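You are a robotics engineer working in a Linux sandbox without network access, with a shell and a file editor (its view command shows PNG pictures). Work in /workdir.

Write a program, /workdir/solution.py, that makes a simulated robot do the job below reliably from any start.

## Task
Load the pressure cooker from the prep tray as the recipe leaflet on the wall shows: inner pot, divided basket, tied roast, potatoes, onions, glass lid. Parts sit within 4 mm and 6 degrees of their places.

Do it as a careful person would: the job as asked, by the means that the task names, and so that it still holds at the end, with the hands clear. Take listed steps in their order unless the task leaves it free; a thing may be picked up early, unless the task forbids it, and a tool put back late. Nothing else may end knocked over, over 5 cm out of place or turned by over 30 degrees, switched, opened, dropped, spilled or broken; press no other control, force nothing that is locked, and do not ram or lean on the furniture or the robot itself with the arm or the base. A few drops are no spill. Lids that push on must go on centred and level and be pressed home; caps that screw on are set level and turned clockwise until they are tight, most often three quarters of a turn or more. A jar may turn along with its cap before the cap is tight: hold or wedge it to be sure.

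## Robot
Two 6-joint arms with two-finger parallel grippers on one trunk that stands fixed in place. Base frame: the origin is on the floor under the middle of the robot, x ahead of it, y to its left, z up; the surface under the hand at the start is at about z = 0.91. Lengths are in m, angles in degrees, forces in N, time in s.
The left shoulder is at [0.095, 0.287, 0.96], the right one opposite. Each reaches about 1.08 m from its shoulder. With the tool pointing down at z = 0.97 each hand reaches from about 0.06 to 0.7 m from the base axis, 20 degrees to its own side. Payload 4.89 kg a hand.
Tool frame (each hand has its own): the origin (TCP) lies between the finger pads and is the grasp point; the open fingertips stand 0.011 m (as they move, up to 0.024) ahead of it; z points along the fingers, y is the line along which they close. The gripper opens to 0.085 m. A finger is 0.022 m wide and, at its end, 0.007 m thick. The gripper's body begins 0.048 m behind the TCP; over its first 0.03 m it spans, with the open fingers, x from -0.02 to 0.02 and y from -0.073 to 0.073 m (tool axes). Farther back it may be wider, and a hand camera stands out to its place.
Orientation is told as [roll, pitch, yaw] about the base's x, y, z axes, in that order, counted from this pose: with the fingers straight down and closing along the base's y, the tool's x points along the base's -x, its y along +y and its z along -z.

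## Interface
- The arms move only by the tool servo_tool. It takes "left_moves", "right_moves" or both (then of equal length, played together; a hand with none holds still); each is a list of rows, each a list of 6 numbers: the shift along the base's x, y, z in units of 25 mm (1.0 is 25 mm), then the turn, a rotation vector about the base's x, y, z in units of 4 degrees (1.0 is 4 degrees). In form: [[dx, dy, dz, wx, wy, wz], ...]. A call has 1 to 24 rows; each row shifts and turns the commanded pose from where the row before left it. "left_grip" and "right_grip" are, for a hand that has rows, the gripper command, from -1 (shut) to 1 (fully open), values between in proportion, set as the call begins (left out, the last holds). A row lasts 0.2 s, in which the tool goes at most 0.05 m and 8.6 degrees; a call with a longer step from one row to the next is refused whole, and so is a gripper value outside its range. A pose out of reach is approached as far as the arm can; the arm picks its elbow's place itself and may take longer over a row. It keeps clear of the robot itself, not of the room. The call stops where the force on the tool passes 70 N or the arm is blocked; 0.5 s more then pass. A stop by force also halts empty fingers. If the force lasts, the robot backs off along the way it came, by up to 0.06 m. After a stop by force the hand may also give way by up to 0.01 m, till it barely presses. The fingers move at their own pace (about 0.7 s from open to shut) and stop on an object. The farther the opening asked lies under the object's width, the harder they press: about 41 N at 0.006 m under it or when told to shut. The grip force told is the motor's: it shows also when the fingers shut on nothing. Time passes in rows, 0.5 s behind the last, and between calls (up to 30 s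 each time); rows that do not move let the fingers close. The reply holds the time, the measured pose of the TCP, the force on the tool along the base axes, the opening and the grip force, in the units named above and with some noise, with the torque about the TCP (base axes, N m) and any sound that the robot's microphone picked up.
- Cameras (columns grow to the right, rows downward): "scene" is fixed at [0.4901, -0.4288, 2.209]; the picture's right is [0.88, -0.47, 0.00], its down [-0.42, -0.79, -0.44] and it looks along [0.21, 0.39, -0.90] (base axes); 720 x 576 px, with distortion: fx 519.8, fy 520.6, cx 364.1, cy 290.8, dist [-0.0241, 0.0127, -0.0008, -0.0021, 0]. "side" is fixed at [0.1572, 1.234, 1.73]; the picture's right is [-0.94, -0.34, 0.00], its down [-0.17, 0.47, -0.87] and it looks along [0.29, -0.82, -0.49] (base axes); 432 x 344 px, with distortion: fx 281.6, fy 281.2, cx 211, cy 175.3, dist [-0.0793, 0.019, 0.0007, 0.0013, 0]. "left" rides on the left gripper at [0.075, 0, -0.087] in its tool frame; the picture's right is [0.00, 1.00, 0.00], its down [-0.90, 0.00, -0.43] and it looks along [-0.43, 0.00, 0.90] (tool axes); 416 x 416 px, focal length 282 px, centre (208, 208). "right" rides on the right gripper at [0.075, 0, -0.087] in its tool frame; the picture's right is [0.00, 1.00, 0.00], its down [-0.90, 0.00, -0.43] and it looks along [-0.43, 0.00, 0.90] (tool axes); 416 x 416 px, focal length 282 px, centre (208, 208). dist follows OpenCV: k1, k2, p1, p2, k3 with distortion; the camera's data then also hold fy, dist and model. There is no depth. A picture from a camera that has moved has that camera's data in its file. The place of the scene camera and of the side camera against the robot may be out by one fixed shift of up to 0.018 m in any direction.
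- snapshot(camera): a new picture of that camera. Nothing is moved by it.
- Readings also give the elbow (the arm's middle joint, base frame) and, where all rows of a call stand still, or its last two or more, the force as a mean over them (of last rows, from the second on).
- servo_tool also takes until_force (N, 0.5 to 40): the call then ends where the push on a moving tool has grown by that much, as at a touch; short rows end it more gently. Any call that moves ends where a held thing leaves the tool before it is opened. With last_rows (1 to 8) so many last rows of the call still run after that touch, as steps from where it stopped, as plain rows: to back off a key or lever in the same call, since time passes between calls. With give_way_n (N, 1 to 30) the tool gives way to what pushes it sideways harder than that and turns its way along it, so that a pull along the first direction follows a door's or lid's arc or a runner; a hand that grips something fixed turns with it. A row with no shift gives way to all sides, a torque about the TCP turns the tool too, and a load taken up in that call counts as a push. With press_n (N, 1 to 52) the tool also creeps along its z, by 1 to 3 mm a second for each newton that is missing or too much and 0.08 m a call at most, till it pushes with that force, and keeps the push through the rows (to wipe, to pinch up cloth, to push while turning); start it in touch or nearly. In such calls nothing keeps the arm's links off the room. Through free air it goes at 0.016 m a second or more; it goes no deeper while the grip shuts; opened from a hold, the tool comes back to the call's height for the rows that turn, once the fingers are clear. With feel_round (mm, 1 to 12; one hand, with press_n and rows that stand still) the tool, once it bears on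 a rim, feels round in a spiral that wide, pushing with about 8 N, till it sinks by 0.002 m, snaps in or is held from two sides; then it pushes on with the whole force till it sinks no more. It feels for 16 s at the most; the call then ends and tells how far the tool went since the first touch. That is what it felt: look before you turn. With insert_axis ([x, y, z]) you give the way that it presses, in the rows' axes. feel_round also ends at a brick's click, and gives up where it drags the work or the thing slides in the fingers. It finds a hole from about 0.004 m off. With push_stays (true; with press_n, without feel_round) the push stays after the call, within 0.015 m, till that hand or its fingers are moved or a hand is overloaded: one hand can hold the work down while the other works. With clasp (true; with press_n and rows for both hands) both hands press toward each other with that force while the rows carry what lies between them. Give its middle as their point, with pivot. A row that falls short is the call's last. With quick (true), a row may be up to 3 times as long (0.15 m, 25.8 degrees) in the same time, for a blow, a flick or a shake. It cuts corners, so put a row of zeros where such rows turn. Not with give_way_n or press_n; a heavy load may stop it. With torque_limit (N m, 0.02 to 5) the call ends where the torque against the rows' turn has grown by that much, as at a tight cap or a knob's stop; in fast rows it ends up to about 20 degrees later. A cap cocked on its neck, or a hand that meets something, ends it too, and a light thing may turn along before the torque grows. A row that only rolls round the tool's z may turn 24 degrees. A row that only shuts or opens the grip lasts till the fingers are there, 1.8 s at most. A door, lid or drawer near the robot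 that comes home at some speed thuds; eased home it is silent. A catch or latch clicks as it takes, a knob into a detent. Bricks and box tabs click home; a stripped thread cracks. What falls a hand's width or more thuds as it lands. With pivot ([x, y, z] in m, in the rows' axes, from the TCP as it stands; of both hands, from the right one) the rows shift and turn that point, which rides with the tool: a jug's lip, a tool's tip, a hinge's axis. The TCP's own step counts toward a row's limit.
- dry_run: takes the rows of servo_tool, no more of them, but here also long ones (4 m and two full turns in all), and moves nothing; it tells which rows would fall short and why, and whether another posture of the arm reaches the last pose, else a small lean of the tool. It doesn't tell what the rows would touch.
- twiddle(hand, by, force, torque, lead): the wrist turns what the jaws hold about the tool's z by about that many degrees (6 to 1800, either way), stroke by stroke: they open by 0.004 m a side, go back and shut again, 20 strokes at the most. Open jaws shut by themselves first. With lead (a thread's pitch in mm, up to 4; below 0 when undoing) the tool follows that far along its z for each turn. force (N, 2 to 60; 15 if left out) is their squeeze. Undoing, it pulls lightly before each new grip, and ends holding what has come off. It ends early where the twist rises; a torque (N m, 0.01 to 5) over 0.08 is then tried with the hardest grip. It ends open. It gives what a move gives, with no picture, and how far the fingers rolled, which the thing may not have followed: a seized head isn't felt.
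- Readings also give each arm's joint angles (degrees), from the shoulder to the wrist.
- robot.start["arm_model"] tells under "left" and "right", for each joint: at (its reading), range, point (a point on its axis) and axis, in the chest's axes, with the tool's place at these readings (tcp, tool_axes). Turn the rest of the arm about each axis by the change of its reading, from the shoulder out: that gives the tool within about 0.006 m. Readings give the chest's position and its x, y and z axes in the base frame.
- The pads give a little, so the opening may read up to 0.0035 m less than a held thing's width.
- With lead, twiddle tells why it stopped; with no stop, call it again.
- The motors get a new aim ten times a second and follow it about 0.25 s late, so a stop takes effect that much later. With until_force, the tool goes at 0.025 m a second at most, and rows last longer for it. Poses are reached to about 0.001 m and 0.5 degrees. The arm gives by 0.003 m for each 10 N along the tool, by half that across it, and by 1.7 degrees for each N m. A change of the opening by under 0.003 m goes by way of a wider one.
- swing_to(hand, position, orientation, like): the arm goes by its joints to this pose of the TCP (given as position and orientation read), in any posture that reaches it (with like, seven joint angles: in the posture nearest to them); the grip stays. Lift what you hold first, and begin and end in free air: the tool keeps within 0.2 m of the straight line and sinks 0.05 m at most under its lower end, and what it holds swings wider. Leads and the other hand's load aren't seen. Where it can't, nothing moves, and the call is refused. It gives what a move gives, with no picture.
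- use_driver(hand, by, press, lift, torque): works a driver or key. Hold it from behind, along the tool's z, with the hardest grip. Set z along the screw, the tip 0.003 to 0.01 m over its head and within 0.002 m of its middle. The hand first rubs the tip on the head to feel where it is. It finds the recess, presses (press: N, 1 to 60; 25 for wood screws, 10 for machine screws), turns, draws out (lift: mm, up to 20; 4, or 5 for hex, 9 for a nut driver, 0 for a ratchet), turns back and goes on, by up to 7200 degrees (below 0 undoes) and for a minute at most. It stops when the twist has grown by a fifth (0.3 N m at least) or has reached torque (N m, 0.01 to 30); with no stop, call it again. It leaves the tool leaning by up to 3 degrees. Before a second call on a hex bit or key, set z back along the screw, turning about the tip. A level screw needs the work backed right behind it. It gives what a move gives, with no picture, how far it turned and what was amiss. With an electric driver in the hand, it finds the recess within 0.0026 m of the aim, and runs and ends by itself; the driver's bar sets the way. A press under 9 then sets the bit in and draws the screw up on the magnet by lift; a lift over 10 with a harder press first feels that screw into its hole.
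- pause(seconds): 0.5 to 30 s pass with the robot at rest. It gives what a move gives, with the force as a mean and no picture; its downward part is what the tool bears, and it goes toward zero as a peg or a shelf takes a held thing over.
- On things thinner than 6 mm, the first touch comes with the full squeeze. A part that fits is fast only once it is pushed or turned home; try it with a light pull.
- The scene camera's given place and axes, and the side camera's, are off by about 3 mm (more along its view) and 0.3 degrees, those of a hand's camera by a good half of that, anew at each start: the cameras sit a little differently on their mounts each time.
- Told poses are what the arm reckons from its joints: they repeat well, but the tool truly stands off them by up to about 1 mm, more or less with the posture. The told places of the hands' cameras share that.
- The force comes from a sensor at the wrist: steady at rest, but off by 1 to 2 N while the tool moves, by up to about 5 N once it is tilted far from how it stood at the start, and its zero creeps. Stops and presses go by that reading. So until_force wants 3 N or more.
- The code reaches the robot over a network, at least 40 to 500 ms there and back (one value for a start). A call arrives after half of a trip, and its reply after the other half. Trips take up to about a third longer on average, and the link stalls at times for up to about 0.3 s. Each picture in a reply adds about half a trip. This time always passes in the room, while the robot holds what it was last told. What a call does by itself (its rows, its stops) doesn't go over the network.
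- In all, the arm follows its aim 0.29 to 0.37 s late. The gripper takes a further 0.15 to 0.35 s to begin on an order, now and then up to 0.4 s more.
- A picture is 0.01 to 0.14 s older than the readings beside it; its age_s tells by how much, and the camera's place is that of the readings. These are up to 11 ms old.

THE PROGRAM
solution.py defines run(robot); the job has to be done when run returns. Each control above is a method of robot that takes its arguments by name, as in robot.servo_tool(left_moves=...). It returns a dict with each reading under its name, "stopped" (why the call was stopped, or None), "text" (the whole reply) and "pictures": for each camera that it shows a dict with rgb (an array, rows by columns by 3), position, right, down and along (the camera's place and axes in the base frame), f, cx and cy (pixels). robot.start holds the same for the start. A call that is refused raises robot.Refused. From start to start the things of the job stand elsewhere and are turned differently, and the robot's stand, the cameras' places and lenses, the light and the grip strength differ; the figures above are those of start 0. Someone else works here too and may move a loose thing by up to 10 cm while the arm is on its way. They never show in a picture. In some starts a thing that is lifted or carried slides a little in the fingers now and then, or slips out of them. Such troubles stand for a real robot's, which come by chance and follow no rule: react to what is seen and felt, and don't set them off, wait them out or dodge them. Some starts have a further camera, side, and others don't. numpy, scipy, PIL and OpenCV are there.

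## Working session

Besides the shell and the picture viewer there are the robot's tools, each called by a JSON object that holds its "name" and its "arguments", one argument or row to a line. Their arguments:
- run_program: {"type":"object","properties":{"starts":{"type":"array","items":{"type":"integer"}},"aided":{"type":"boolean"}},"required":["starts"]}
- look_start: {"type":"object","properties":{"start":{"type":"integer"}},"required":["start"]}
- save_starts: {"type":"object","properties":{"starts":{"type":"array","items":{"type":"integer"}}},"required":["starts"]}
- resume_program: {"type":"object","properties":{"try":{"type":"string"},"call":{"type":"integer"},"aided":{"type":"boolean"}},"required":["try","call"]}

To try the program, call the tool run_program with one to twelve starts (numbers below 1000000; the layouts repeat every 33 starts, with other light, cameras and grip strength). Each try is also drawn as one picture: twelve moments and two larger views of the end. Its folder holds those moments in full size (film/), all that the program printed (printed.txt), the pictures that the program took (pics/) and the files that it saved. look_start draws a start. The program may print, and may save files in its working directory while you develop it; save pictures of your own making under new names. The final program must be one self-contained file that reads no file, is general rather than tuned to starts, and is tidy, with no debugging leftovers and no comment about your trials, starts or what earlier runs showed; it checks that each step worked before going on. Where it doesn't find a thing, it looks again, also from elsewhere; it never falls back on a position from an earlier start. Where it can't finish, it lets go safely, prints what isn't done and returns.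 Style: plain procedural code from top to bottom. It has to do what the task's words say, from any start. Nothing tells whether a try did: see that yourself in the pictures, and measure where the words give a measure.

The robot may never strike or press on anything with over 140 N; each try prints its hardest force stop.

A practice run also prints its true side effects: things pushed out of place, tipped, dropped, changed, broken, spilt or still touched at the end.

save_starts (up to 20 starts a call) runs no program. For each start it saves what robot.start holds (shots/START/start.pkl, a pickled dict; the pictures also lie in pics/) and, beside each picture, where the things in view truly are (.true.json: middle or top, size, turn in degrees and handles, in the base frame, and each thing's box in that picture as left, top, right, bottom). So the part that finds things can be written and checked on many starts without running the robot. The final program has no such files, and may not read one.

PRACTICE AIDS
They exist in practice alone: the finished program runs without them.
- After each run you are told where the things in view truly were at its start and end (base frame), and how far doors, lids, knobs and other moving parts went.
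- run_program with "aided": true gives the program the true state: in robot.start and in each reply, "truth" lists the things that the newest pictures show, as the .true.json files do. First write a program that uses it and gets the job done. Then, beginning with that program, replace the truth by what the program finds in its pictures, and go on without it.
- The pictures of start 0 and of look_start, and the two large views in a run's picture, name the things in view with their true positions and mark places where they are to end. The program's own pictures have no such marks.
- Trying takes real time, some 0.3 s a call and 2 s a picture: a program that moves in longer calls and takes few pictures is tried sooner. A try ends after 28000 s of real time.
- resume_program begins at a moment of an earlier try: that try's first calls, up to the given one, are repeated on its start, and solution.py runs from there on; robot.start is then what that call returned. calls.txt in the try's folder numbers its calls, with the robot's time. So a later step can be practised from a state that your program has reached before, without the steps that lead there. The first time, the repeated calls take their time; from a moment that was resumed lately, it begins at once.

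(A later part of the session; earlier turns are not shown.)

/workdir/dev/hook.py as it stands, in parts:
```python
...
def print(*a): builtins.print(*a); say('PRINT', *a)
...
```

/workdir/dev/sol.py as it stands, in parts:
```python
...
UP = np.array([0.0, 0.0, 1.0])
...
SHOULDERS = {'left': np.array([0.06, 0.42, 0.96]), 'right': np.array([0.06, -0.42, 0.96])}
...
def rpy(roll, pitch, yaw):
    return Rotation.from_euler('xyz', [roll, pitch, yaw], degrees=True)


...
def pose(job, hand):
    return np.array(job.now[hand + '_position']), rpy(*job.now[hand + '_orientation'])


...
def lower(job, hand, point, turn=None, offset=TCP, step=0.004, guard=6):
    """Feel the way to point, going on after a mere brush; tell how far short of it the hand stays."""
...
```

{"name": "run_program", "arguments": {
  "starts": [330,332,333,335,336,337,339,341,343,353,354,360]
}}

```text
start 330: the program ran to its end; ended at 570 s after 220 calls; force stops 0; side effects: none; picture: runs/044_start330/film.png
truly, at the start (base frame, m): inner pot middle [0.426, 0.654, 0.992], turned -82.0 degrees; roasting basket middle [0.394, 0.347, 0.979], turned 97.0 degrees; basket divider middle [0.404, 0.161, 0.955], turned -90.0 degrees; basket divider middle [0.404, 0.116, 0.955], turned -90.0 degrees; tied roast middle [0.403, 0.043, 0.942], turned 2.0 degrees; red potato middle [0.358, -0.041, 0.935], turned -90.0 degrees; white onion middle [0.448, -0.042, 0.936], turned -90.0 degrees; red potato middle [0.358, -0.109, 0.935], turned -40.0 degrees; white onion middle [0.434, -0.257, 0.932], turned -104.0 degrees; glass lid middle [0.704, 0.606, 0.935], turned -90.0 degrees; minus key middle [0.56, 0.359, 1.068], slid to -0.0 (shut 0.0, open 0.002); plus key middle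 [0.557, 0.272, 1.068], slid to -0.0 (shut 0.0, open 0.002); rice key middle [0.56, 0.351, 1.022], slid to -0.0 (shut 0.0, open 0.002); meat key middle [0.558, 0.316, 1.022], slid to -0.0 (shut 0.0, open 0.002); steam key middle [0.557, 0.28, 1.022], slid to -0.0 (shut 0.0, open 0.002); sear key middle [0.56, 0.351, 0.993], slid to -0.0 (shut 0.0, open 0.002)
truly, at the end (base frame, m): inner pot middle [0.716, 0.309, 1.078], turned -92.0 degrees; roasting basket middle [0.715, 0.309, 1.065], turned 88.0 degrees; basket divider middle [0.716, 0.343, 1.055], turned -93.0 degrees; basket divider middle [0.403, 0.118, 0.937], turned -90.0 degrees; tied roast middle [0.403, 0.043, 0.942], turned 2.0 degrees; red potato middle [0.358, -0.041, 0.935], turned -90.0 degrees; white onion middle [0.448, -0.042, 0.936], turned -90.0 degrees; red potato middle [0.358, -0.109, 0.935], turned -40.0 degrees; white onion middle [0.434, -0.257, 0.932], turned -104.0 degrees; glass lid middle [0.704, 0.606, 0.935], turned -90.0 degrees; prep tray middle [0.404, 0.132, 0.921], turned -90.0 degrees; rice paddle middle [0.568, -0.112, 0.915], turned -87.0 degrees; start key middle [0.557, 0.29, 0.961], slid to -0.0 (shut 0.0, open 0.002); cancel key middle [0.559, 0.342, 0.961], slid to -0.0 (shut 0.0, open 0.002); pressure lid middle [0.765, -0.055, 0.954], turned -70.0 degrees; pressure cooker middle [0.715, 0.31, 1.031], turned -92.0 degrees
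truly, parts that move: minus key slides from 0 (shut) to 2 (open) mm: -0 at the start, -0 to -0 on the way, -0 at the end; plus key slides from 0 (shut) to 2 (open) mm: -0 at the start, -0 to -0 on the way, -0 at the end; rice key slides from 0 (shut) to 2 (open) mm: -0 at the start, -0 to -0 on the way, -0 at the end; meat key slides from 0 (shut) to 2 (open) mm: -0 at the start, -0 to -0 on the way, -0 at the end; steam key slides from 0 (shut) to 2 (open) mm: -0 at the start, -0 to -0 on the way, -0 at the end; sear key slides from 0 (shut) to 2 (open) mm: -0 at the start, -0 to -0 on the way, -0 at the end; box near outer flap turns from 0 (shut) to 150 (open) degrees: 6.4 at the start, 6.4 to 6.4 on the way, 6.4 at the end; box front inner flap turns from 0 (shut) to 150 (open) degrees: -0 at the start, -0 to -0 on the way, -0 at the end
basket: stopped in row 8 (left hand): the held thing left the tool; the commanded pose is now the measured one
basket: not seen in its place
right divider: the divider misses its guides
While putting the divider back: stopped in row 13 (left hand): the held thing left the tool; the commanded pose is now the measured one
right divider: not seen in its place
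Stopping: no divider is to be seen
right divider: 6 mm and 0 degrees off
Not done: right divider, roast, first potato, second potato, first onion, second onion, lid

start 332: the program ran to its end; ended at 953 s after 383 calls; force stops 0; side effects: none; picture: runs/044_start332/film.png
truly, at the start (base frame, m): inner pot middle [0.48, 0.515, 0.992], turned -82.0 degrees; roasting basket middle [0.413, 0.142, 0.979], turned 81.0 degrees; basket divider middle [0.453, 0.009, 0.955], turned -89.0 degrees; basket divider middle [0.455, -0.036, 0.955], turned -89.0 degrees; tied roast middle [0.456, -0.109, 0.942], turned 3.0 degrees; red potato middle [0.413, -0.194, 0.935], turned -89.0 degrees; white onion middle [0.503, -0.192, 0.936], turned -89.0 degrees; red potato middle [0.532, -0.376, 0.931], turned -65.0 degrees; white onion middle [0.414, -0.266, 0.936], turned -116.0 degrees; glass lid middle [0.754, 0.456, 0.935], turned -90.0 degrees; minus key middle [0.61, 0.209, 1.068], slid to -0.0 (shut 0.0, open 0.002); plus key middle [0.607, 0.121, 1.068], slid to -0.0 (shut 0.0, open 0.002); prep tray middle [0.454, -0.021, 0.921], turned -89.0 degrees; meat key middle [0.608, 0.165, 1.022], slid to -0.0 (shut 0.0, open 0.002); rice key middle [0.61, 0.201, 1.022], slid to -0.0 (shut 0.0, open 0.002); steam key middle [0.607, 0.129, 1.022], slid to -0.0 (shut 0.0, open 0.002)
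truly, at the end (base frame, m): inner pot middle [0.765, 0.159, 1.078], turned -92.0 degrees; roasting basket middle [0.766, 0.159, 1.065], turned 87.0 degrees; basket divider middle [0.765, 0.124, 1.055], turned -93.0 degrees; basket divider middle [0.767, 0.194, 1.055], turned -93.0 degrees; tied roast middle [0.764, 0.159, 1.042], turned -4.0 degrees; red potato middle [0.789, 0.094, 1.035], turned -121.0 degrees; white onion middle [0.744, 0.224, 1.036], turned 22.0 degrees; red potato middle [0.736, 0.096, 1.035], turned 180.0 degrees; white onion middle [0.793, 0.221, 1.036], turned -13.0 degrees; glass lid middle [0.765, 0.159, 1.179], turned -93.0 degrees
truly, parts that move: minus key slides from 0 (shut) to 2 (open) mm: -0 at the start, -0 to -0 on the way, -0 at the end; plus key slides from 0 (shut) to 2 (open) mm: -0 at the start, -0 to -0 on the way, -0 at the end; meat key slides from 0 (shut) to 2 (open) mm: -0 at the start, -0 to -0 on the way, -0 at the end; rice key slides from 0 (shut) to 2 (open) mm: -0 at the start, -0 to -0 on the way, -0 at the end; steam key slides from 0 (shut) to 2 (open) mm: -0 at the start, -0 to -0 on the way, -0 at the end; slow key slides from 0 (shut) to 2 (open) mm: -0 at the start, -0 to -0 on the way, -0 at the end; box front inner flap turns from 0 (shut) to 150 (open) degrees: -0 at the start, -0 to -0 on the way, -0 at the end; box near outer flap turns from 0 (shut) to 150 (open) degrees: 6.4 at the start, 6.4 to 6.4 on the way, 6.4 at the end
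The cooker is loaded.

start 333: the program ran to its end; ended at 1208 s after 510 calls; force stops 0; side effects: none; picture: runs/044_start333/film.png
truly, at the start (base frame, m): inner pot middle [0.48, 0.415, 0.992], turned -82.0 degrees; roasting basket middle [0.418, 0.085, 0.979], turned 24.0 degrees; basket divider middle [0.45, -0.063, 0.955], turned -90.0 degrees; basket divider middle [0.45, -0.108, 0.955], turned -90.0 degrees; tied roast middle [0.45, -0.181, 0.942], turned 2.0 degrees; red potato middle [0.405, -0.266, 0.935], turned -90.0 degrees; white onion middle [0.495, -0.265, 0.936], turned -90.0 degrees; red potato middle [0.524, -0.476, 0.931], turned -32.0 degrees; white onion middle [0.496, -0.333, 0.936], turned -20.0 degrees; glass lid middle [0.754, 0.356, 0.935], turned -90.0 degrees; minus key middle [0.61, 0.109, 1.068], slid to -0.0 (shut 0.0, open 0.002); plus key middle [0.607, 0.022, 1.068], slid to -0.0 (shut 0.0, open 0.002); rice key middle [0.61, 0.101, 1.022], slid to -0.0 (shut 0.0, open 0.002); meat key middle [0.608, 0.066, 1.022], slid to -0.0 (shut 0.0, open 0.002); steam key middle [0.607, 0.03, 1.022], slid to -0.0 (shut 0.0, open 0.002); sear key middle [0.61, 0.101, 0.993], slid to -0.0 (shut 0.0, open 0.002)
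truly, at the end (base frame, m): inner pot middle [0.764, 0.06, 1.078], turned -92.0 degrees; roasting basket middle [0.765, 0.06, 1.065], turned 88.0 degrees; basket divider middle [0.763, 0.024, 1.055], turned -92.0 degrees; basket divider middle [0.766, 0.095, 1.055], turned -92.0 degrees; tied roast middle [0.764, 0.06, 1.042], turned -3.0 degrees; red potato middle [0.789, -0.004, 1.035], turned -167.0 degrees; white onion middle [0.793, 0.124, 1.036], turned -77.0 degrees; red potato middle [0.737, -0.004, 1.035], turned -150.0 degrees; white onion middle [0.741, 0.125, 1.036], turned 96.0 degrees; glass lid middle [0.765, 0.06, 1.179], turned -92.0 degrees; box front inner flap middle [0.788, 0.688, 1.255], turned to -0.0 degrees (shut 0.0, open 150.0); box near outer flap middle [0.84, 0.555, 1.27], turned to 6.4 degrees (shut 0.0, open 150.0)
truly, parts that move: minus key slides from 0 (shut) to 2 (open) mm: -0 at the start, -0 to -0 on the way, -0 at the end; plus key slides from 0 (shut) to 2 (open) mm: -0 at the start, -0 to -0 on the way, -0 at the end; rice key slides from 0 (shut) to 2 (open) mm: -0 at the start, -0 to -0 on the way, -0 at the end; meat key slides from 0 (shut) to 2 (open) mm: -0 at the start, -0 to -0 on the way, -0 at the end; steam key slides from 0 (shut) to 2 (open) mm: -0 at the start, -0 to -0 on the way, -0 at the end; sear key slides from 0 (shut) to 2 (open) mm: -0 at the start, -0 to -0 on the way, -0 at the end; box front inner flap turns from 0 (shut) to 150 (open) degrees: -0 at the start, -0 to -0 on the way, -0 at the end; box near outer flap turns from 0 (shut) to 150 (open) degrees: 6.4 at the start, 6.4 to 6.4 on the way, 6.4 at the end
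roast: stopped in row 2 (left hand): the held thing left the tool; the commanded pose is now the measured one
The cooker is loaded.

start 335: the program ran to its end; ended at 835 s after 374 calls; force stops 0; side effects: none; picture: runs/044_start335/film.png
truly, at the start (base frame, m): inner pot middle [0.48, 0.715, 0.992], turned -82.0 degrees; roasting basket middle [0.465, 0.345, 0.979], turned -90.0 degrees; basket divider middle [0.465, 0.205, 0.955], turned -90.0 degrees; basket divider middle [0.465, 0.16, 0.955], turned -90.0 degrees; tied roast middle [0.465, 0.087, 0.942], turned 2.0 degrees; red potato middle [0.42, 0.003, 0.935], turned -90.0 degrees; white onion middle [0.51, 0.003, 0.936], turned -90.0 degrees; red potato middle [0.453, -0.185, 0.931], turned 40.0 degrees; white onion middle [0.458, -0.077, 0.936], turned -81.0 degrees; glass lid middle [0.755, 0.656, 0.935], turned -90.0 degrees; minus key middle [0.61, 0.409, 1.068], slid to -0.0 (shut 0.0, open 0.002); plus key middle [0.607, 0.321, 1.068], slid to -0.0 (shut 0.0, open 0.002); rice key middle [0.61, 0.401, 1.022], slid to -0.0 (shut 0.0, open 0.002); meat key middle [0.608, 0.365, 1.022], slid to -0.0 (shut 0.0, open 0.002); steam key middle [0.607, 0.329, 1.022], slid to -0.0 (shut 0.0, open 0.002); prep tray middle [0.465, 0.175, 0.921], turned -90.0 degrees
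truly, at the end (base frame, m): inner pot middle [0.764, 0.359, 1.078], turned -92.0 degrees; roasting basket middle [0.765, 0.359, 1.065], turned -92.0 degrees; basket divider middle [0.767, 0.394, 1.055], turned -92.0 degrees; basket divider middle [0.764, 0.323, 1.055], turned -92.0 degrees; tied roast middle [0.763, 0.358, 1.042], turned -3.0 degrees; red potato middle [0.788, 0.295, 1.035], turned -169.0 degrees; white onion middle [0.793, 0.42, 1.036], turned -18.0 degrees; red potato middle [0.737, 0.296, 1.035], turned -64.0 degrees; white onion middle [0.743, 0.423, 1.036], turned 32.0 degrees; glass lid middle [0.764, 0.359, 1.179], turned -93.0 degrees; rice key middle [0.61, 0.401, 1.022], slid to -0.0 (shut 0.0, open 0.002); meat key middle [0.608, 0.365, 1.022], slid to -0.0 (shut 0.0, open 0.002); steam key middle [0.607, 0.329, 1.022], slid to -0.0 (shut 0.0, open 0.002); sear key middle [0.61, 0.401, 0.993], slid to -0.0 (shut 0.0, open 0.002); slow key middle [0.608, 0.365, 0.993], slid to -0.0 (shut 0.0, open 0.002); warm key middle [0.607, 0.329, 0.993], slid to -0.0 (shut 0.0, open 0.002)
truly, parts that move: minus key slides from 0 (shut) to 2 (open) mm: -0 at the start, -0 to -0 on the way, -0 at the end; plus key slides from 0 (shut) to 2 (open) mm: -0 at the start, -0 to -0 on the way, -0 at the end; rice key slides from 0 (shut) to 2 (open) mm: -0 at the start, -0 to -0 on the way, -0 at the end; meat key slides from 0 (shut) to 2 (open) mm: -0 at the start, -0 to -0 on the way, -0 at the end; steam key slides from 0 (shut) to 2 (open) mm: -0 at the start, -0 to -0 on the way, -0 at the end; sear key slides from 0 (shut) to 2 (open) mm: -0 at the start, -0 to -0 on the way, -0 at the end; box near outer flap turns from 0 (shut) to 150 (open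) degrees: 6.4 at the start, 6.4 to 6.4 on the way, 6.4 at the end; pot sensor slides from 0 (shut) to 4 (open) mm: -0 at the start, -0 to 4 on the way, 4 at the end
The cooker is loaded.

start 336: the program ran to its end; ended at 1202 s after 443 calls; force stops 0; side effects: none; picture: runs/044_start336/film.png
truly, at the start (base frame, m): inner pot middle [0.589, 0.667, 0.992], turned -88.0 degrees; roasting basket middle [0.554, 0.394, 0.977], turned -5.0 degrees; basket divider middle [0.556, 0.144, 0.955], turned -91.0 degrees; basket divider middle [0.555, 0.099, 0.955], turned -91.0 degrees; tied roast middle [0.554, 0.026, 0.942], turned 1.0 degrees; red potato middle [0.508, -0.057, 0.935], turned -91.0 degrees; white onion middle [0.598, -0.058, 0.936], turned -91.0 degrees; red potato middle [0.601, -0.276, 0.931], turned -3.0 degrees; white onion middle [0.598, -0.126, 0.936], turned -21.0 degrees; glass lid middle [0.855, 0.606, 0.935], turned -90.0 degrees; prep tray middle [0.555, 0.114, 0.921], turned -91.0 degrees; plus key middle [0.707, 0.271, 1.068], slid to -0.0 (shut 0.0, open 0.002); minus key middle [0.71, 0.359, 1.068], slid to -0.0 (shut 0.0, open 0.002)
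truly, at the end (base frame, m): inner pot middle [0.866, 0.31, 1.078], turned -92.0 degrees; roasting basket middle [0.866, 0.309, 1.065], turned -92.0 degrees; basket divider middle [0.868, 0.344, 1.055], turned -92.0 degrees; basket divider middle [0.867, 0.274, 1.055], turned -92.0 degrees; tied roast middle [0.867, 0.309, 1.042], turned -3.0 degrees; red potato middle [0.837, 0.246, 1.035], turned 154.0 degrees; white onion middle [0.893, 0.371, 1.036], turned -77.0 degrees; red potato middle [0.889, 0.242, 1.035], turned -65.0 degrees; white onion middle [0.842, 0.374, 1.036], turned 91.0 degrees; glass lid middle [0.866, 0.311, 1.179], turned -92.0 degrees; minus key middle [0.71, 0.359, 1.068], slid to -0.0 (shut 0.0, open 0.002)
truly, parts that move: plus key slides from 0 (shut) to 2 (open) mm: -0 at the start, -0 to -0 on the way, -0 at the end; minus key slides from 0 (shut) to 2 (open) mm: -0 at the start, -0 to -0 on the way, -0 at the end; meat key slides from 0 (shut) to 2 (open) mm: -0 at the start, -0 to -0 on the way, -0 at the end; rice key slides from 0 (shut) to 2 (open) mm: -0 at the start, -0 to -0 on the way, -0 at the end; steam key slides from 0 (shut) to 2 (open) mm: -0 at the start, -0 to -0 on the way, -0 at the end; pot sensor slides from 0 (shut) to 4 (open) mm: -0 at the start, -0 to 4 on the way, 4 at the end; box near outer flap turns from 0 (shut) to 150 (open) degrees: 6.4 at the start, 6.4 to 6.4 on the way, 6.4 at the end; box front inner flap turns from 0 (shut) to 150 (open) degrees: -0 at the start, -0 to -0 on the way, -0 at the end
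inner pot: the inner pot is no longer where it was seen
The cooker is loaded.

start 337: the program ran to its end; ended at 1011 s after 435 calls; force stops 0; side effects: none; picture: runs/044_start337/film.png
truly, at the start (base frame, m): inner pot middle [0.478, 0.498, 0.992], turned -80.0 degrees; roasting basket middle [0.464, 0.214, 0.979], turned 20.0 degrees; basket divider middle [0.465, 0.005, 0.955], turned -90.0 degrees; basket divider middle [0.465, -0.04, 0.955], turned -90.0 degrees; tied roast middle [0.465, -0.113, 0.942], turned 2.0 degrees; red potato middle [0.42, -0.197, 0.935], turned -90.0 degrees; white onion middle [0.51, -0.197, 0.936], turned -90.0 degrees; red potato middle [0.432, -0.369, 0.931], turned 73.0 degrees; white onion middle [0.53, -0.267, 0.936], turned -115.0 degrees; glass lid middle [0.754, 0.456, 0.935], turned -90.0 degrees; plus key middle [0.607, 0.121, 1.068], slid to -0.0 (shut 0.0, open 0.002); minus key middle [0.61, 0.209, 1.068], slid to -0.0 (shut 0.0, open 0.002); steam key middle [0.607, 0.129, 1.022], slid to -0.0 (shut 0.0, open 0.002); meat key middle [0.608, 0.165, 1.022], slid to -0.0 (shut 0.0, open 0.002); rice key middle [0.61, 0.201, 1.022], slid to -0.0 (shut 0.0, open 0.002); prep tray middle [0.465, -0.025, 0.921], turned -90.0 degrees
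truly, at the end (base frame, m): inner pot middle [0.765, 0.16, 1.078], turned -91.0 degrees; roasting basket middle [0.765, 0.16, 1.065], turned 88.0 degrees; basket divider middle [0.763, 0.125, 1.055], turned -91.0 degrees; basket divider middle [0.766, 0.196, 1.055], turned -92.0 degrees; tied roast middle [0.764, 0.16, 1.042], turned -2.0 degrees; red potato middle [0.788, 0.096, 1.035], turned -166.0 degrees; white onion middle [0.792, 0.222, 1.036], turned 13.0 degrees; red potato middle [0.736, 0.096, 1.035], turned -39.0 degrees; white onion middle [0.742, 0.224, 1.036], turned -2.0 degrees; glass lid middle [0.765, 0.16, 1.179], turned -91.0 degrees
truly, parts that move: plus key slides from 0 (shut) to 2 (open) mm: -0 at the start, -0 to -0 on the way, -0 at the end; minus key slides from 0 (shut) to 2 (open) mm: -0 at the start, -0 to -0 on the way, -0 at the end; steam key slides from 0 (shut) to 2 (open) mm: -0 at the start, -0 to -0 on the way, -0 at the end; meat key slides from 0 (shut) to 2 (open) mm: -0 at the start, -0 to -0 on the way, -0 at the end; rice key slides from 0 (shut) to 2 (open) mm: -0 at the start, -0 to -0 on the way, -0 at the end; warm key slides from 0 (shut) to 2 (open) mm: -0 at the start, -0 to -0 on the way, -0 at the end; box front inner flap turns from 0 (shut) to 150 (open) degrees: -0 at the start, -0 to -0 on the way, -0 at the end; box near outer flap turns from 0 (shut) to 150 (open) degrees: 6.4 at the start, 6.4 to 6.4 on the way, 6.4 at the end
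The cooker is loaded.

start 339: the program ran to its end; ended at 864 s after 384 calls; force stops 0; side effects: none; picture: runs/044_start339/film.png
truly, at the start (base frame, m): inner pot middle [0.48, 0.815, 0.992], turned -82.0 degrees; roasting basket middle [0.412, 0.493, 0.979], turned 102.0 degrees; basket divider middle [0.453, 0.312, 0.955], turned -89.0 degrees; basket divider middle [0.454, 0.267, 0.955], turned -89.0 degrees; tied roast middle [0.456, 0.194, 0.942], turned 3.0 degrees; red potato middle [0.413, 0.109, 0.935], turned -89.0 degrees; white onion middle [0.503, 0.111, 0.936], turned -89.0 degrees; red potato middle [0.515, -0.078, 0.931], turned -176.0 degrees; white onion middle [0.521, 0.023, 0.936], turned -107.0 degrees; glass lid middle [0.755, 0.756, 0.935], turned -90.0 degrees; minus key middle [0.61, 0.509, 1.068], slid to -0.0 (shut 0.0, open 0.002); plus key middle [0.607, 0.421, 1.068], slid to -0.0 (shut 0.0, open 0.002); rice key middle [0.61, 0.501, 1.022], slid to -0.0 (shut 0.0, open 0.002); meat key middle [0.608, 0.465, 1.022], slid to -0.0 (shut 0.0, open 0.002); steam key middle [0.607, 0.429, 1.022], slid to -0.0 (shut 0.0, open 0.002); sear key middle [0.61, 0.501, 0.993], slid to -0.0 (shut 0.0, open 0.002)
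truly, at the end (base frame, m): inner pot middle [0.765, 0.46, 1.078], turned -93.0 degrees; roasting basket middle [0.765, 0.461, 1.065], turned 88.0 degrees; basket divider middle [0.763, 0.425, 1.055], turned -93.0 degrees; basket divider middle [0.766, 0.496, 1.055], turned -92.0 degrees; tied roast middle [0.767, 0.461, 1.042], turned -2.0 degrees; red potato middle [0.787, 0.396, 1.035], turned -166.0 degrees; white onion middle [0.793, 0.523, 1.036], turned -14.0 degrees; red potato middle [0.735, 0.397, 1.035], turned 69.0 degrees; white onion middle [0.741, 0.525, 1.036], turned 7.0 degrees; glass lid middle [0.765, 0.46, 1.179], turned -94.0 degrees; rice key middle [0.61, 0.501, 1.022], slid to -0.0 (shut 0.0, open 0.002); meat key middle [0.608, 0.465, 1.022], slid to -0.0 (shut 0.0, open 0.002); steam key middle [0.607, 0.429, 1.022], slid to -0.0 (shut 0.0, open 0.002); sear key middle [0.61, 0.501, 0.993], slid to -0.0 (shut 0.0, open 0.002); slow key middle [0.608, 0.465, 0.993], slid to -0.0 (shut 0.0, open 0.002); warm key middle [0.607, 0.429, 0.993], slid to -0.0 (shut 0.0, open 0.002)
truly, parts that move: minus key slides from 0 (shut) to 2 (open) mm: -0 at the start, -0 to -0 on the way, -0 at the end; plus key slides from 0 (shut) to 2 (open) mm: -0 at the start, -0 to -0 on the way, -0 at the end; rice key slides from 0 (shut) to 2 (open) mm: -0 at the start, -0 to -0 on the way, -0 at the end; meat key slides from 0 (shut) to 2 (open) mm: -0 at the start, -0 to -0 on the way, -0 at the end; steam key slides from 0 (shut) to 2 (open) mm: -0 at the start, -0 to -0 on the way, -0 at the end; sear key slides from 0 (shut) to 2 (open) mm: -0 at the start, -0 to -0 on the way, -0 at the end; warm key slides from 0 (shut) to 2 (open) mm: -0 at the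 start, -0 to -0 on the way, -0 at the end; pot sensor slides from 0 (shut) to 4 (open) mm: -0 at the start, -0 to 4 on the way, 4 at the end
The cooker is loaded.

start 341: the program ran to its end; ended at 932 s after 404 calls; force stops 0; side effects: none; picture: runs/044_start341/film.png
truly, at the start (base frame, m): inner pot middle [0.403, 0.846, 0.992], turned 1.0 degrees; roasting basket middle [0.372, 0.456, 0.979], turned 15.0 degrees; basket divider middle [0.399, 0.276, 0.955], turned -91.0 degrees; basket divider middle [0.398, 0.231, 0.955], turned -91.0 degrees; tied roast middle [0.397, 0.158, 0.942], turned 1.0 degrees; red potato middle [0.351, 0.075, 0.935], turned -91.0 degrees; white onion middle [0.441, 0.074, 0.936], turned -91.0 degrees; red potato middle [0.341, -0.012, 0.935], turned -133.0 degrees; white onion middle [0.487, -0.137, 0.932], turned -2.0 degrees; glass lid middle [0.704, 0.706, 0.935], turned -90.0 degrees; minus key middle [0.56, 0.459, 1.068], slid to -0.0 (shut 0.0, open 0.002); plus key middle [0.557, 0.372, 1.068], slid to -0.0 (shut 0.0, open 0.002); beef roast middle [0.679, -0.244, 0.94]; rice key middle [0.56, 0.451, 1.022], slid to -0.0 (shut 0.0, open 0.002); meat key middle [0.558, 0.416, 1.022], slid to -0.0 (shut 0.0, open 0.002); steam key middle [0.557, 0.38, 1.022], slid to -0.0 (shut 0.0, open 0.002)
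truly, at the end (base frame, m): inner pot middle [0.716, 0.41, 1.078], turned -2.0 degrees; roasting basket middle [0.715, 0.409, 1.065], turned 88.0 degrees; basket divider middle [0.714, 0.374, 1.055], turned -92.0 degrees; basket divider middle [0.716, 0.444, 1.055], turned -92.0 degrees; tied roast middle [0.716, 0.409, 1.042], turned -3.0 degrees; red potato middle [0.738, 0.343, 1.035], turned 161.0 degrees; white onion middle [0.744, 0.471, 1.036], turned -18.0 degrees; red potato middle [0.686, 0.346, 1.035], turned 108.0 degrees; white onion middle [0.692, 0.474, 1.036], turned 109.0 degrees; glass lid middle [0.716, 0.41, 1.179], turned -92.0 degrees; minus key middle [0.56, 0.459, 1.068], slid to -0.0 (shut 0.0, open 0.002); plus key middle [0.557, 0.372, 1.068], slid to -0.0 (shut 0.0, open 0.002); rice key middle [0.56, 0.451, 1.022], slid to -0.0 (shut 0.0, open 0.002); meat key middle [0.558, 0.416, 1.022], slid to -0.0 (shut 0.0, open 0.002); steam key middle [0.557, 0.38, 1.022], slid to -0.0 (shut 0.0, open 0.002); sear key middle [0.56, 0.451, 0.993], slid to -0.0 (shut 0.0, open 0.002)
truly, parts that move: minus key slides from 0 (shut) to 2 (open) mm: -0 at the start, -0 to -0 on the way, -0 at the end; plus key slides from 0 (shut) to 2 (open) mm: -0 at the start, -0 to -0 on the way, -0 at the end; rice key slides from 0 (shut) to 2 (open) mm: -0 at the start, -0 to -0 on the way, -0 at the end; meat key slides from 0 (shut) to 2 (open) mm: -0 at the start, -0 to -0 on the way, -0 at the end; steam key slides from 0 (shut) to 2 (open) mm: -0 at the start, -0 to -0 on the way, -0 at the end; sear key slides from 0 (shut) to 2 (open) mm: -0 at the start, -0 to -0 on the way, -0 at the end; box near outer flap turns from 0 (shut) to 150 (open) degrees: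 6.4 at the start, 6.4 to 6.4 on the way, 6.4 at the end; box front inner flap turns from 0 (shut) to 150 (open) degrees: -0 at the start, -0 to -0 on the way, -0 at the end
The cooker is loaded.

start 343: the program ran to its end; ended at 1231 s after 509 calls; force stops 0; side effects: none; picture: runs/044_start343/film.png
truly, at the start (base frame, m): inner pot middle [0.48, 0.745, 0.992], turned 173.0 degrees; roasting basket middle [0.475, 0.469, 0.977], turned 94.0 degrees; basket divider middle [0.465, 0.255, 0.955], turned -90.0 degrees; basket divider middle [0.465, 0.21, 0.955], turned -90.0 degrees; tied roast middle [0.465, 0.137, 0.942], turned 2.0 degrees; red potato middle [0.42, 0.053, 0.935], turned -90.0 degrees; white onion middle [0.51, 0.053, 0.936], turned -90.0 degrees; red potato middle [0.387, -0.117, 0.932], turned 107.0 degrees; white onion middle [0.515, -0.106, 0.932], turned 2.0 degrees; glass lid middle [0.755, 0.706, 0.935], turned -90.0 degrees; minus key middle [0.61, 0.459, 1.068], slid to -0.0 (shut 0.0, open 0.002); plus key middle [0.607, 0.371, 1.068], slid to -0.0 (shut 0.0, open 0.002); rice key middle [0.61, 0.451, 1.022], slid to -0.0 (shut 0.0, open 0.002); meat key middle [0.608, 0.415, 1.022], slid to -0.0 (shut 0.0, open 0.002); steam key middle [0.607, 0.379, 1.022], slid to -0.0 (shut 0.0, open 0.002); sear key middle [0.61, 0.451, 0.993], slid to -0.0 (shut 0.0, open 0.002)
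truly, at the end (base frame, m): inner pot middle [0.765, 0.41, 1.078], turned 160.0 degrees; roasting basket middle [0.765, 0.409, 1.065], turned 88.0 degrees; basket divider middle [0.764, 0.374, 1.055], turned -92.0 degrees; basket divider middle [0.766, 0.445, 1.055], turned -92.0 degrees; tied roast middle [0.764, 0.409, 1.042], turned -2.0 degrees; red potato middle [0.789, 0.344, 1.035], turned -167.0 degrees; white onion middle [0.793, 0.472, 1.036], turned -11.0 degrees; red potato middle [0.737, 0.346, 1.035], turned 9.0 degrees; white onion middle [0.74, 0.473, 1.036], turned 68.0 degrees; glass lid middle [0.765, 0.41, 1.179], turned -92.0 degrees; minus key middle [0.61, 0.459, 1.068], slid to -0.0 (shut 0.0, open 0.002); plus key middle [0.607, 0.371, 1.068], slid to -0.0 (shut 0.0, open 0.002); rice key middle [0.61, 0.451, 1.022], slid to -0.0 (shut 0.0, open 0.002); meat key middle [0.608, 0.415, 1.022], slid to -0.0 (shut 0.0, open 0.002); steam key middle [0.607, 0.379, 1.022], slid to -0.0 (shut 0.0, open 0.002); sear key middle [0.61, 0.451, 0.993], slid to -0.0 (shut 0.0, open 0.002)
truly, parts that move: minus key slides from 0 (shut) to 2 (open) mm: -0 at the start, -0 to -0 on the way, -0 at the end; plus key slides from 0 (shut) to 2 (open) mm: -0 at the start, -0 to -0 on the way, -0 at the end; rice key slides from 0 (shut) to 2 (open) mm: -0 at the start, -0 to -0 on the way, -0 at the end; meat key slides from 0 (shut) to 2 (open) mm: -0 at the start, -0 to -0 on the way, -0 at the end; steam key slides from 0 (shut) to 2 (open) mm: -0 at the start, -0 to -0 on the way, -0 at the end; sear key slides from 0 (shut) to 2 (open) mm: -0 at the start, -0 to -0 on the way, -0 at the end; box near outer flap turns from 0 (shut) to 150 (open) degrees: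 6.4 at the start, 6.4 to 6.4 on the way, 6.4 at the end; box front inner flap turns from 0 (shut) to 150 (open) degrees: -0 at the start, -0 to -0 on the way, -0 at the end
roast: the roast has rolled in the fingers and would not land square
second potato: stopped in row 8 (left hand): the held thing left the tool; the commanded pose is now the measured one
second potato: not seen in its place
second potato: stopped in row 10 (left hand): the held thing left the tool; the commanded pose is now the measured one
second potato: not seen in its place
The cooker is loaded.

start 353: the program ran to its end; ended at 1014 s after 450 calls; force stops 0; side effects: none; picture: runs/044_start353/film.png
truly, at the start (base frame, m): inner pot middle [0.56, 0.71, 0.992], turned 180.0 degrees; roasting basket middle [0.557, 0.366, 0.979], turned -92.0 degrees; basket divider middle [0.552, 0.226, 0.955], turned -92.0 degrees; basket divider middle [0.551, 0.181, 0.955], turned -92.0 degrees; tied roast middle [0.54, 0.105, 0.942], turned 171.0 degrees; red potato middle [0.501, 0.026, 0.935], turned -92.0 degrees; white onion middle [0.591, 0.023, 0.936], turned -92.0 degrees; red potato middle [0.555, -0.135, 0.931], turned 94.0 degrees; white onion middle [0.625, -0.154, 0.932], turned 176.0 degrees; glass lid middle [0.855, 0.656, 0.935], turned -90.0 degrees; plus key middle [0.707, 0.321, 1.068], slid to -0.0 (shut 0.0, open 0.002); minus key middle [0.71, 0.409, 1.068], slid to -0.0 (shut 0.0, open 0.002); meat key middle [0.708, 0.365, 1.022], slid to -0.0 (shut 0.0, open 0.002); steam key middle [0.707, 0.329, 1.022], slid to -0.0 (shut 0.0, open 0.002); rice key middle [0.71, 0.401, 1.022], slid to -0.0 (shut 0.0, open 0.002); slow key middle [0.708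, 0.365, 0.993], slid to -0.0 (shut 0.0, open 0.002)
truly, at the end (base frame, m): inner pot middle [0.864, 0.359, 1.078], turned 178.0 degrees; roasting basket middle [0.865, 0.36, 1.065], turned -92.0 degrees; basket divider middle [0.864, 0.325, 1.055], turned -92.0 degrees; basket divider middle [0.866, 0.395, 1.055], turned -92.0 degrees; tied roast middle [0.864, 0.36, 1.042], turned 176.0 degrees; red potato middle [0.837, 0.298, 1.035], turned 152.0 degrees; white onion middle [0.893, 0.423, 1.036], turned -23.0 degrees; red potato middle [0.888, 0.296, 1.035], turned 0.0 degrees; white onion middle [0.841, 0.425, 1.036], turned -54.0 degrees; glass lid middle [0.864, 0.359, 1.179], turned -93.0 degrees; minus key middle [0.71, 0.409, 1.068], slid to -0.0 (shut 0.0, open 0.002); plus key middle [0.707, 0.321, 1.068], slid to -0.0 (shut 0.0, open 0.002)
truly, parts that move: plus key slides from 0 (shut) to 2 (open) mm: -0 at the start, -0 to -0 on the way, -0 at the end; minus key slides from 0 (shut) to 2 (open) mm: -0 at the start, -0 to -0 on the way, -0 at the end; meat key slides from 0 (shut) to 2 (open) mm: -0 at the start, -0 to -0 on the way, -0 at the end; steam key slides from 0 (shut) to 2 (open) mm: -0 at the start, -0 to -0 on the way, -0 at the end; rice key slides from 0 (shut) to 2 (open) mm: -0 at the start, -0 to -0 on the way, -0 at the end; slow key slides from 0 (shut) to 2 (open) mm: -0 at the start, -0 to -0 on the way, -0 at the end; box near outer flap turns from 0 (shut) to 150 (open) degrees: 6.4 at the start, 6.4 to 6.4 on the way, 6.4 at the end; box front inner flap turns from 0 (shut) to 150 (open) degrees: -0 at the start, -0 to -0 on the way, -0 at the end
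inner pot: the fingers met something on their way to the inner pot
The cooker is loaded.

start 354: the program ran to its end; ended at 1231 s after 532 calls; force stops 0; side effects: none; picture: runs/044_start354/film.png
truly, at the start (base frame, m): inner pot middle [0.428, 0.459, 0.992], turned -175.0 degrees; roasting basket middle [0.46, 0.143, 0.977], turned -80.0 degrees; basket divider middle [0.465, -0.095, 0.955], turned -90.0 degrees; basket divider middle [0.465, -0.14, 0.955], turned -90.0 degrees; tied roast middle [0.465, -0.213, 0.942], turned 2.0 degrees; red potato middle [0.42, -0.297, 0.935], turned -90.0 degrees; white onion middle [0.522, -0.51, 0.932], turned 121.0 degrees; red potato middle [0.427, -0.519, 0.931], turned -171.0 degrees; white onion middle [0.532, -0.317, 0.936], turned 142.0 degrees; glass lid middle [0.754, 0.356, 0.935], turned -90.0 degrees; minus key middle [0.61, 0.109, 1.068], slid to -0.0 (shut 0.0, open 0.002); plus key middle [0.607, 0.021, 1.068], slid to -0.0 (shut 0.0, open 0.002); rice key middle [0.61, 0.101, 1.022], slid to -0.0 (shut 0.0, open 0.002); meat key middle [0.608, 0.065, 1.022], slid to -0.0 (shut 0.0, open 0.002); steam key middle [0.607, 0.029, 1.022], slid to -0.0 (shut 0.0, open 0.002); sear key middle [0.61, 0.101, 0.993], slid to -0.0 (shut 0.0, open 0.002)
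truly, at the end (base frame, m): inner pot middle [0.764, 0.059, 1.078], turned 177.0 degrees; roasting basket middle [0.765, 0.06, 1.065], turned -93.0 degrees; basket divider middle [0.767, 0.094, 1.055], turned -93.0 degrees; basket divider middle [0.764, 0.025, 1.055], turned -93.0 degrees; tied roast middle [0.765, 0.06, 1.042], turned -3.0 degrees; red potato middle [0.79, -0.005, 1.035], turned -169.0 degrees; white onion middle [0.742, 0.125, 1.036], turned -127.0 degrees; red potato middle [0.736, -0.004, 1.035], turned 60.0 degrees; white onion middle [0.794, 0.122, 1.036], turned -148.0 degrees; glass lid middle [0.764, 0.059, 1.179], turned -93.0 degrees; box front inner flap middle [0.788, 0.688, 1.255], turned to -0.0 degrees (shut 0.0, open 150.0); box near outer flap middle [0.84, 0.555, 1.27], turned to 6.4 degrees (shut 0.0, open 150.0)
truly, parts that move: minus key slides from 0 (shut) to 2 (open) mm: -0 at the start, -0 to -0 on the way, -0 at the end; plus key slides from 0 (shut) to 2 (open) mm: -0 at the start, -0 to -0 on the way, -0 at the end; rice key slides from 0 (shut) to 2 (open) mm: -0 at the start, -0 to -0 on the way, -0 at the end; meat key slides from 0 (shut) to 2 (open) mm: -0 at the start, -0 to -0 on the way, -0 at the end; steam key slides from 0 (shut) to 2 (open) mm: -0 at the start, -0 to -0 on the way, -0 at the end; sear key slides from 0 (shut) to 2 (open) mm: -0 at the start, -0 to -0 on the way, -0 at the end; box front inner flap turns from 0 (shut) to 150 (open) degrees: -0 at the start, -0 to -0 on the way, -0 at the end; box near outer flap turns from 0 (shut) to 150 (open) degrees: 6.4 at the start, 6.4 to 6.4 on the way, 6.4 at the end
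second potato: the potato is no longer where it was seen
The cooker is loaded.

start 360: the program ran to its end; ended at 1188 s after 500 calls; force stops 0; side effects: none; picture: runs/044_start360/film.png
truly, at the start (base frame, m): inner pot middle [0.547, 0.637, 0.992], turned -87.0 degrees; roasting basket middle [0.552, 0.254, 0.979], turned -91.0 degrees; basket divider middle [0.55, 0.114, 0.955], turned -91.0 degrees; basket divider middle [0.549, 0.069, 0.955], turned -91.0 degrees; tied roast middle [0.548, -0.004, 0.942], turned 1.0 degrees; red potato middle [0.502, -0.087, 0.935], turned -91.0 degrees; white onion middle [0.592, -0.089, 0.936], turned -91.0 degrees; red potato middle [0.585, -0.33, 0.931], turned 44.0 degrees; white onion middle [0.615, -0.172, 0.936], turned -160.0 degrees; glass lid middle [0.855, 0.556, 0.935], turned -90.0 degrees; prep tray middle [0.55, 0.084, 0.921], turned -91.0 degrees
truly, at the end (base frame, m): inner pot middle [0.864, 0.26, 1.078], turned -92.0 degrees; roasting basket middle [0.864, 0.26, 1.065], turned -92.0 degrees; basket divider middle [0.865, 0.295, 1.055], turned -92.0 degrees; basket divider middle [0.862, 0.226, 1.055], turned -92.0 degrees; tied roast middle [0.864, 0.262, 1.042], turned -4.0 degrees; red potato middle [0.888, 0.194, 1.035], turned -172.0 degrees; white onion middle [0.89, 0.322, 1.036], turned -4.0 degrees; red potato middle [0.836, 0.197, 1.035], turned -70.0 degrees; white onion middle [0.84, 0.325, 1.036], turned -55.0 degrees; glass lid middle [0.864, 0.26, 1.179], turned -93.0 degrees
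truly, parts that move: plus key slides from 0 (shut) to 2 (open) mm: -0 at the start, -0 to -0 on the way, -0 at the end; minus key slides from 0 (shut) to 2 (open) mm: -0 at the start, -0 to -0 on the way, -0 at the end; meat key slides from 0 (shut) to 2 (open) mm: -0 at the start, -0 to -0 on the way, -0 at the end; rice key slides from 0 (shut) to 2 (open) mm: -0 at the start, -0 to -0 on the way, -0 at the end; steam key slides from 0 (shut) to 2 (open) mm: -0 at the start, -0 to -0 on the way, -0 at the end; box near outer flap turns from 0 (shut) to 150 (open) degrees: 6.4 at the start, 6.4 to 6.4 on the way, 6.4 at the end; box front inner flap turns from 0 (shut) to 150 (open) degrees: -0 at the start, -0 to -0 on the way, -0 at the end; top drawer unit drawer slides from 0 (shut) to 475 (open) mm: 0 at the start, 0 to 0 on the way, 0 at the end
inner pot: the inner pot is not held as it should be
right divider: stopped in row 6 (left hand): the held thing left the tool; the commanded pose is now the measured one
right divider: not seen in its place
The cooker is loaded.
```

```bash
cd /workdir; cp dev/sol.py dev/sol_044.py; sed -n 135,165p runs/044_start330/calls.txt | tr '\n' ';' | cut -c1-900; ls runs/044_start330/pics | tr '\n' ' '; ls runs/044_start330/film
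```

```text
135 336.6 s servo_tool;136 341.1 s servo_tool;137 346.3 s servo_tool;138 349.6 s servo_tool;139 355.3 s servo_tool;140 356.6 s servo_tool;141 358.1 s servo_tool;142 360.6 s servo_tool;143 362.7 s servo_tool;144 364.0 s servo_tool;145 365.9 s servo_tool;146 369.1 s servo_tool;147 369.3 s snapshot;148 371.8 s servo_tool;149 376.0 s servo_tool;150 378.3 s servo_tool;151 378.6 s snapshot;152 380.4 s servo_tool;153 382.8 s servo_tool;154 383.0 s snapshot;155 384.7 s servo_tool;156 387.4 s servo_tool;157 389.3 s servo_tool;158 391.4 s servo_tool;159 396.0 s servo_tool;160 400.9 s servo_tool;161 404.2 s servo_tool;162 409.3 s servo_tool;163 410.7 s servo_tool;164 415.2 s servo_tool;165 420.9 s servo_tool;
000_left.json 000_left.png 000_right.json 000_right.png 000_scene.json 000_scene.png 000_side.json 000_side.png 006_left.json 006_left.png 008_left.json 008_left.png 011_left.json 011_left.png 016_right.json 016_right.png 019_right.json 019_right.png 024_left.json 024_left.png 027_left.json 027_left.png 032_left.json 032_left.png 037_left.json 037_left.png 064_left.json 064_left.png 080_left.json 080_left.png 083_left.json 083_left.png 087_left.json 087_left.png 100_left.json 100_left.png 103_left.json 103_left.png 108_left.json 108_left.png 111_left.json 111_left.png 134_left.json 134_left.png 137_left.json 137_left.png 154_left.json 154_left.png 158_left.json 158_left.png 161_left.json 161_left.png 180_left.json 180_left.png 184_left.json 184_left.png 187_left.json 187_left.png 209_left.json 209_left.png 213_left.json 213_left.png 215_left.json 215_left.png 220_left.json 220_left.png 224_left.json 224_left.png 229_left.json 229_left.png 232_left.json 232_left.png 234_left.json 234_left.png 238_right.json 238_right.png 240_right.json 240_right.png 245_left.json 245_left.png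 247_left.json 247_left.png 249_left.json 249_left.png 254_right.json 254_right.png 256_right.json 256_right.png 260_left.json 260_left.png 00_0s.png
01_30s.png
02_57s.png
03_86s.png
04_121s.png
05_155s.png
06_188s.png
07_251s.png
08_312s.png
09_387s.png
10_456s.png
11_570s.png
```

View /workdir/runs/044_start330/film.png

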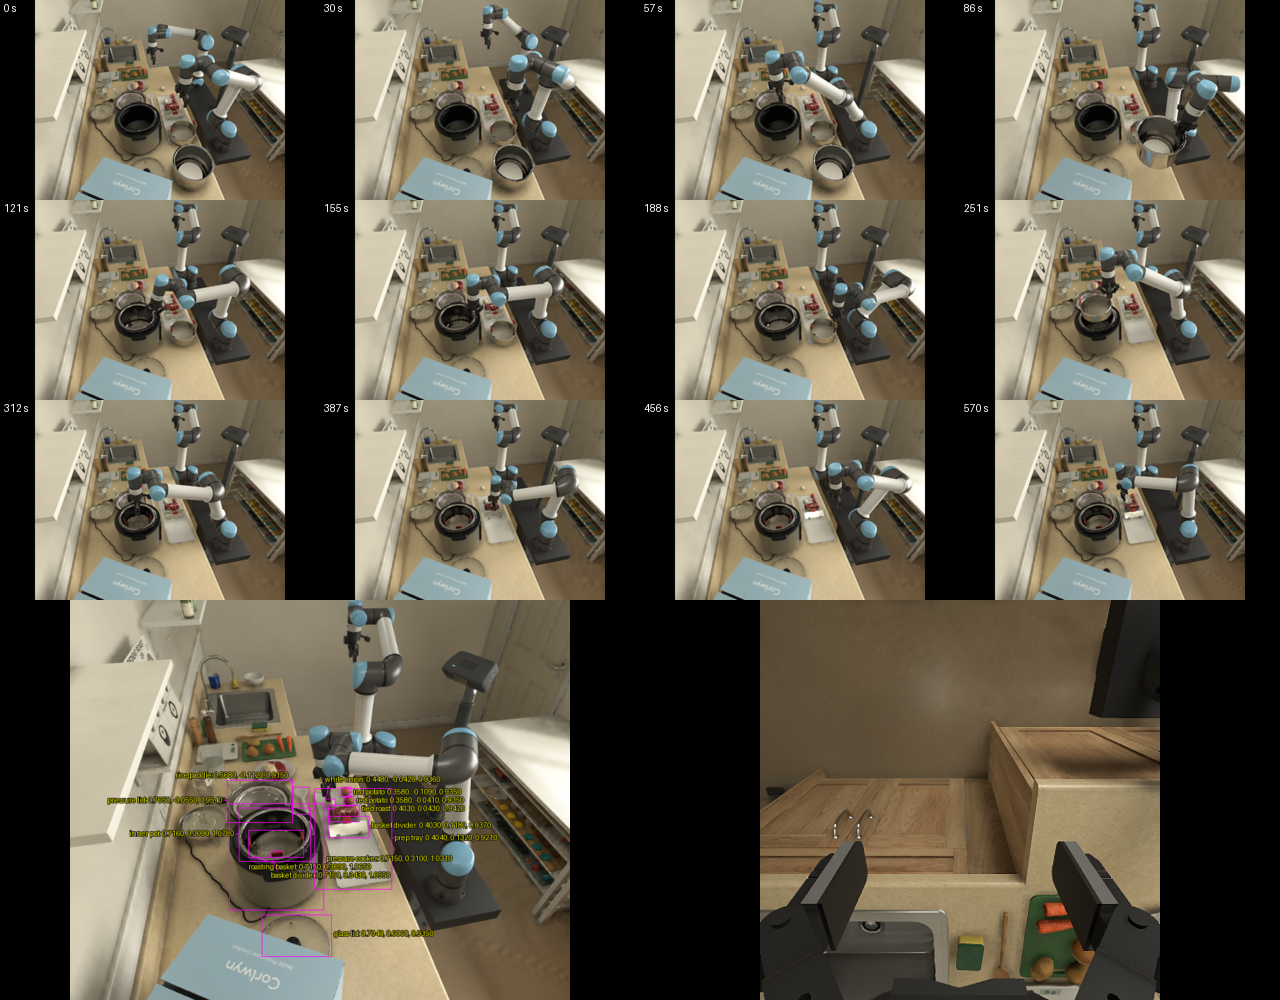

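```bash
cd /workdir && cat > dev/x8.py <<'E'

def run(robot):
    job = SimpleNamespace(robot=robot, now=robot.start, hand='left', hold=None)
    job.turns = {hand: rpy(*job.now[hand + '_orientation']) for hand in SHOULDERS}
    def see(tag):
        t = robot.snapshot(camera='left')['truth']; t = t if isinstance(t, list) else t['things']; r = job.now
        print(tag, r['left_position'], r['left_orientation'], r['left_force'], r['left_gripper_width'], r['left_grip_force'],
              [(x['centre'], x['yaw'], x['tilt']) for x in t if 'basket' in x['name']])
    see('start')
    for k in range(4):
        s = lower(job, 'left', pose(job, 'left')[0] - 0.02 * UP); see('down %.3f' % s)
        if s > 0.005: break
E
cat dev/sol.py dev/x8.py > solution.py
```

```text
(no output)
```

{"name": "resume_program", "arguments": {
  "try": "044_start330",
  "call": 161,
  "aided": true
}}

```text
start 330: the program ran to its end; ended at 417 s after 10 calls; force stops 0; side effects: roast divider1 is still touched; picture: runs/045_start330/film.png
truly, at the start (base frame, m): inner pot middle [0.426, 0.654, 0.992], turned -82.0 degrees; roasting basket middle [0.394, 0.347, 0.979], turned 97.0 degrees; basket divider middle [0.404, 0.161, 0.955], turned -90.0 degrees; basket divider middle [0.404, 0.116, 0.955], turned -90.0 degrees; tied roast middle [0.403, 0.043, 0.942], turned 2.0 degrees; red potato middle [0.358, -0.041, 0.935], turned -90.0 degrees; white onion middle [0.448, -0.042, 0.936], turned -90.0 degrees; red potato middle [0.358, -0.109, 0.935], turned -40.0 degrees; white onion middle [0.434, -0.257, 0.932], turned -104.0 degrees; glass lid middle [0.704, 0.606, 0.935], turned -90.0 degrees; minus key middle [0.56, 0.359, 1.068], slid to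 -0.0 (shut 0.0, open 0.002); plus key middle [0.557, 0.272, 1.068], slid to -0.0 (shut 0.0, open 0.002); rice key middle [0.56, 0.351, 1.022], slid to -0.0 (shut 0.0, open 0.002); meat key middle [0.558, 0.316, 1.022], slid to -0.0 (shut 0.0, open 0.002); steam key middle [0.557, 0.28, 1.022], slid to -0.0 (shut 0.0, open 0.002); sear key middle [0.56, 0.351, 0.993], slid to -0.0 (shut 0.0, open 0.002)
truly, at the end (base frame, m): inner pot middle [0.716, 0.309, 1.078], turned -92.0 degrees; roasting basket middle [0.715, 0.309, 1.065], turned 88.0 degrees; basket divider middle [0.716, 0.343, 1.055], turned -93.0 degrees; basket divider middle [0.714, 0.274, 1.055], turned -92.0 degrees; tied roast middle [0.403, 0.043, 0.942], turned 2.0 degrees; red potato middle [0.358, -0.041, 0.935], turned -90.0 degrees; white onion middle [0.448, -0.042, 0.936], turned -90.0 degrees; red potato middle [0.358, -0.109, 0.935], turned -40.0 degrees; white onion middle [0.434, -0.257, 0.932], turned -104.0 degrees; glass lid middle [0.704, 0.606, 0.935], turned -90.0 degrees; pressure cooker middle [0.715, 0.31, 1.031], turned -92.0 degrees; start key middle [0.557, 0.29, 0.961], slid to -0.0 (shut 0.0, open 0.002); cancel key middle [0.559, 0.342, 0.961], slid to -0.0 (shut 0.0, open 0.002); cooker cord middle [0.981, 0.178, 0.918]; pressure lid middle [0.765, -0.055, 0.954], turned -70.0 degrees; prep tray middle [0.404, 0.132, 0.921], turned -90.0 degrees
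truly, parts that move: minus key slides from 0 (shut) to 2 (open) mm: -0 at the start, -0 to -0 on the way, -0 at the end; plus key slides from 0 (shut) to 2 (open) mm: -0 at the start, -0 to -0 on the way, -0 at the end; rice key slides from 0 (shut) to 2 (open) mm: -0 at the start, -0 to -0 on the way, -0 at the end; meat key slides from 0 (shut) to 2 (open) mm: -0 at the start, -0 to -0 on the way, -0 at the end; steam key slides from 0 (shut) to 2 (open) mm: -0 at the start, -0 to -0 on the way, -0 at the end; sear key slides from 0 (shut) to 2 (open) mm: -0 at the start, -0 to -0 on the way, -0 at the end; box near outer flap turns from 0 (shut) to 150 (open) degrees: 6.4 at the start, 6.4 to 6.4 on the way, 6.4 at the end; box front inner flap turns from 0 (shut) to 150 (open) degrees: -0 at the start, -0 to -0 on the way, -0 at the end
start [0.7128, 0.2739, 1.1895] [0.1, -0.1, -2.1] [-0.2, 0.6, -0.2] 0.0079 23.4 [([0.715, 0.309, 1.065], 88.0, 0), ([0.716, 0.343, 1.055], -93.0, 0), ([0.714, 0.274, 1.128], -92.0, 0)]
down 0.000 [0.712, 0.274, 1.1698] [0.1, -0.1, -2.1] [0.0, 0.4, -0.1] 0.0079 24.8 [([0.715, 0.309, 1.065], 88.0, 0), ([0.716, 0.343, 1.055], -93.0, 0), ([0.713, 0.274, 1.108], -92.0, 0)]
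down 0.000 [0.7123, 0.274, 1.1504] [0.1, -0.1, -2.1] [0.5, 0.1, 0.4] 0.0079 23.7 [([0.715, 0.309, 1.065], 88.0, 0), ([0.716, 0.343, 1.055], -93.0, 0), ([0.713, 0.274, 1.089], -92.0, 0)]
down 0.000 [0.7122, 0.2741, 1.13] [0.1, -0.1, -2.1] [0.0, 0.3, 0.7] 0.0079 23.9 [([0.715, 0.309, 1.065], 88.0, 0), ([0.716, 0.343, 1.055], -93.0, 0), ([0.713, 0.274, 1.069], -92.0, 0)]
down 0.007 [0.7124, 0.274, 1.1165] [0.1, -0.4, -2.1] [-0.1, 0.0, 1.2] 0.0079 23.6 [([0.715, 0.309, 1.065], 88.0, 0), ([0.716, 0.343, 1.055], -93.0, 0), ([0.714, 0.274, 1.055], -92.0, 0)]
```

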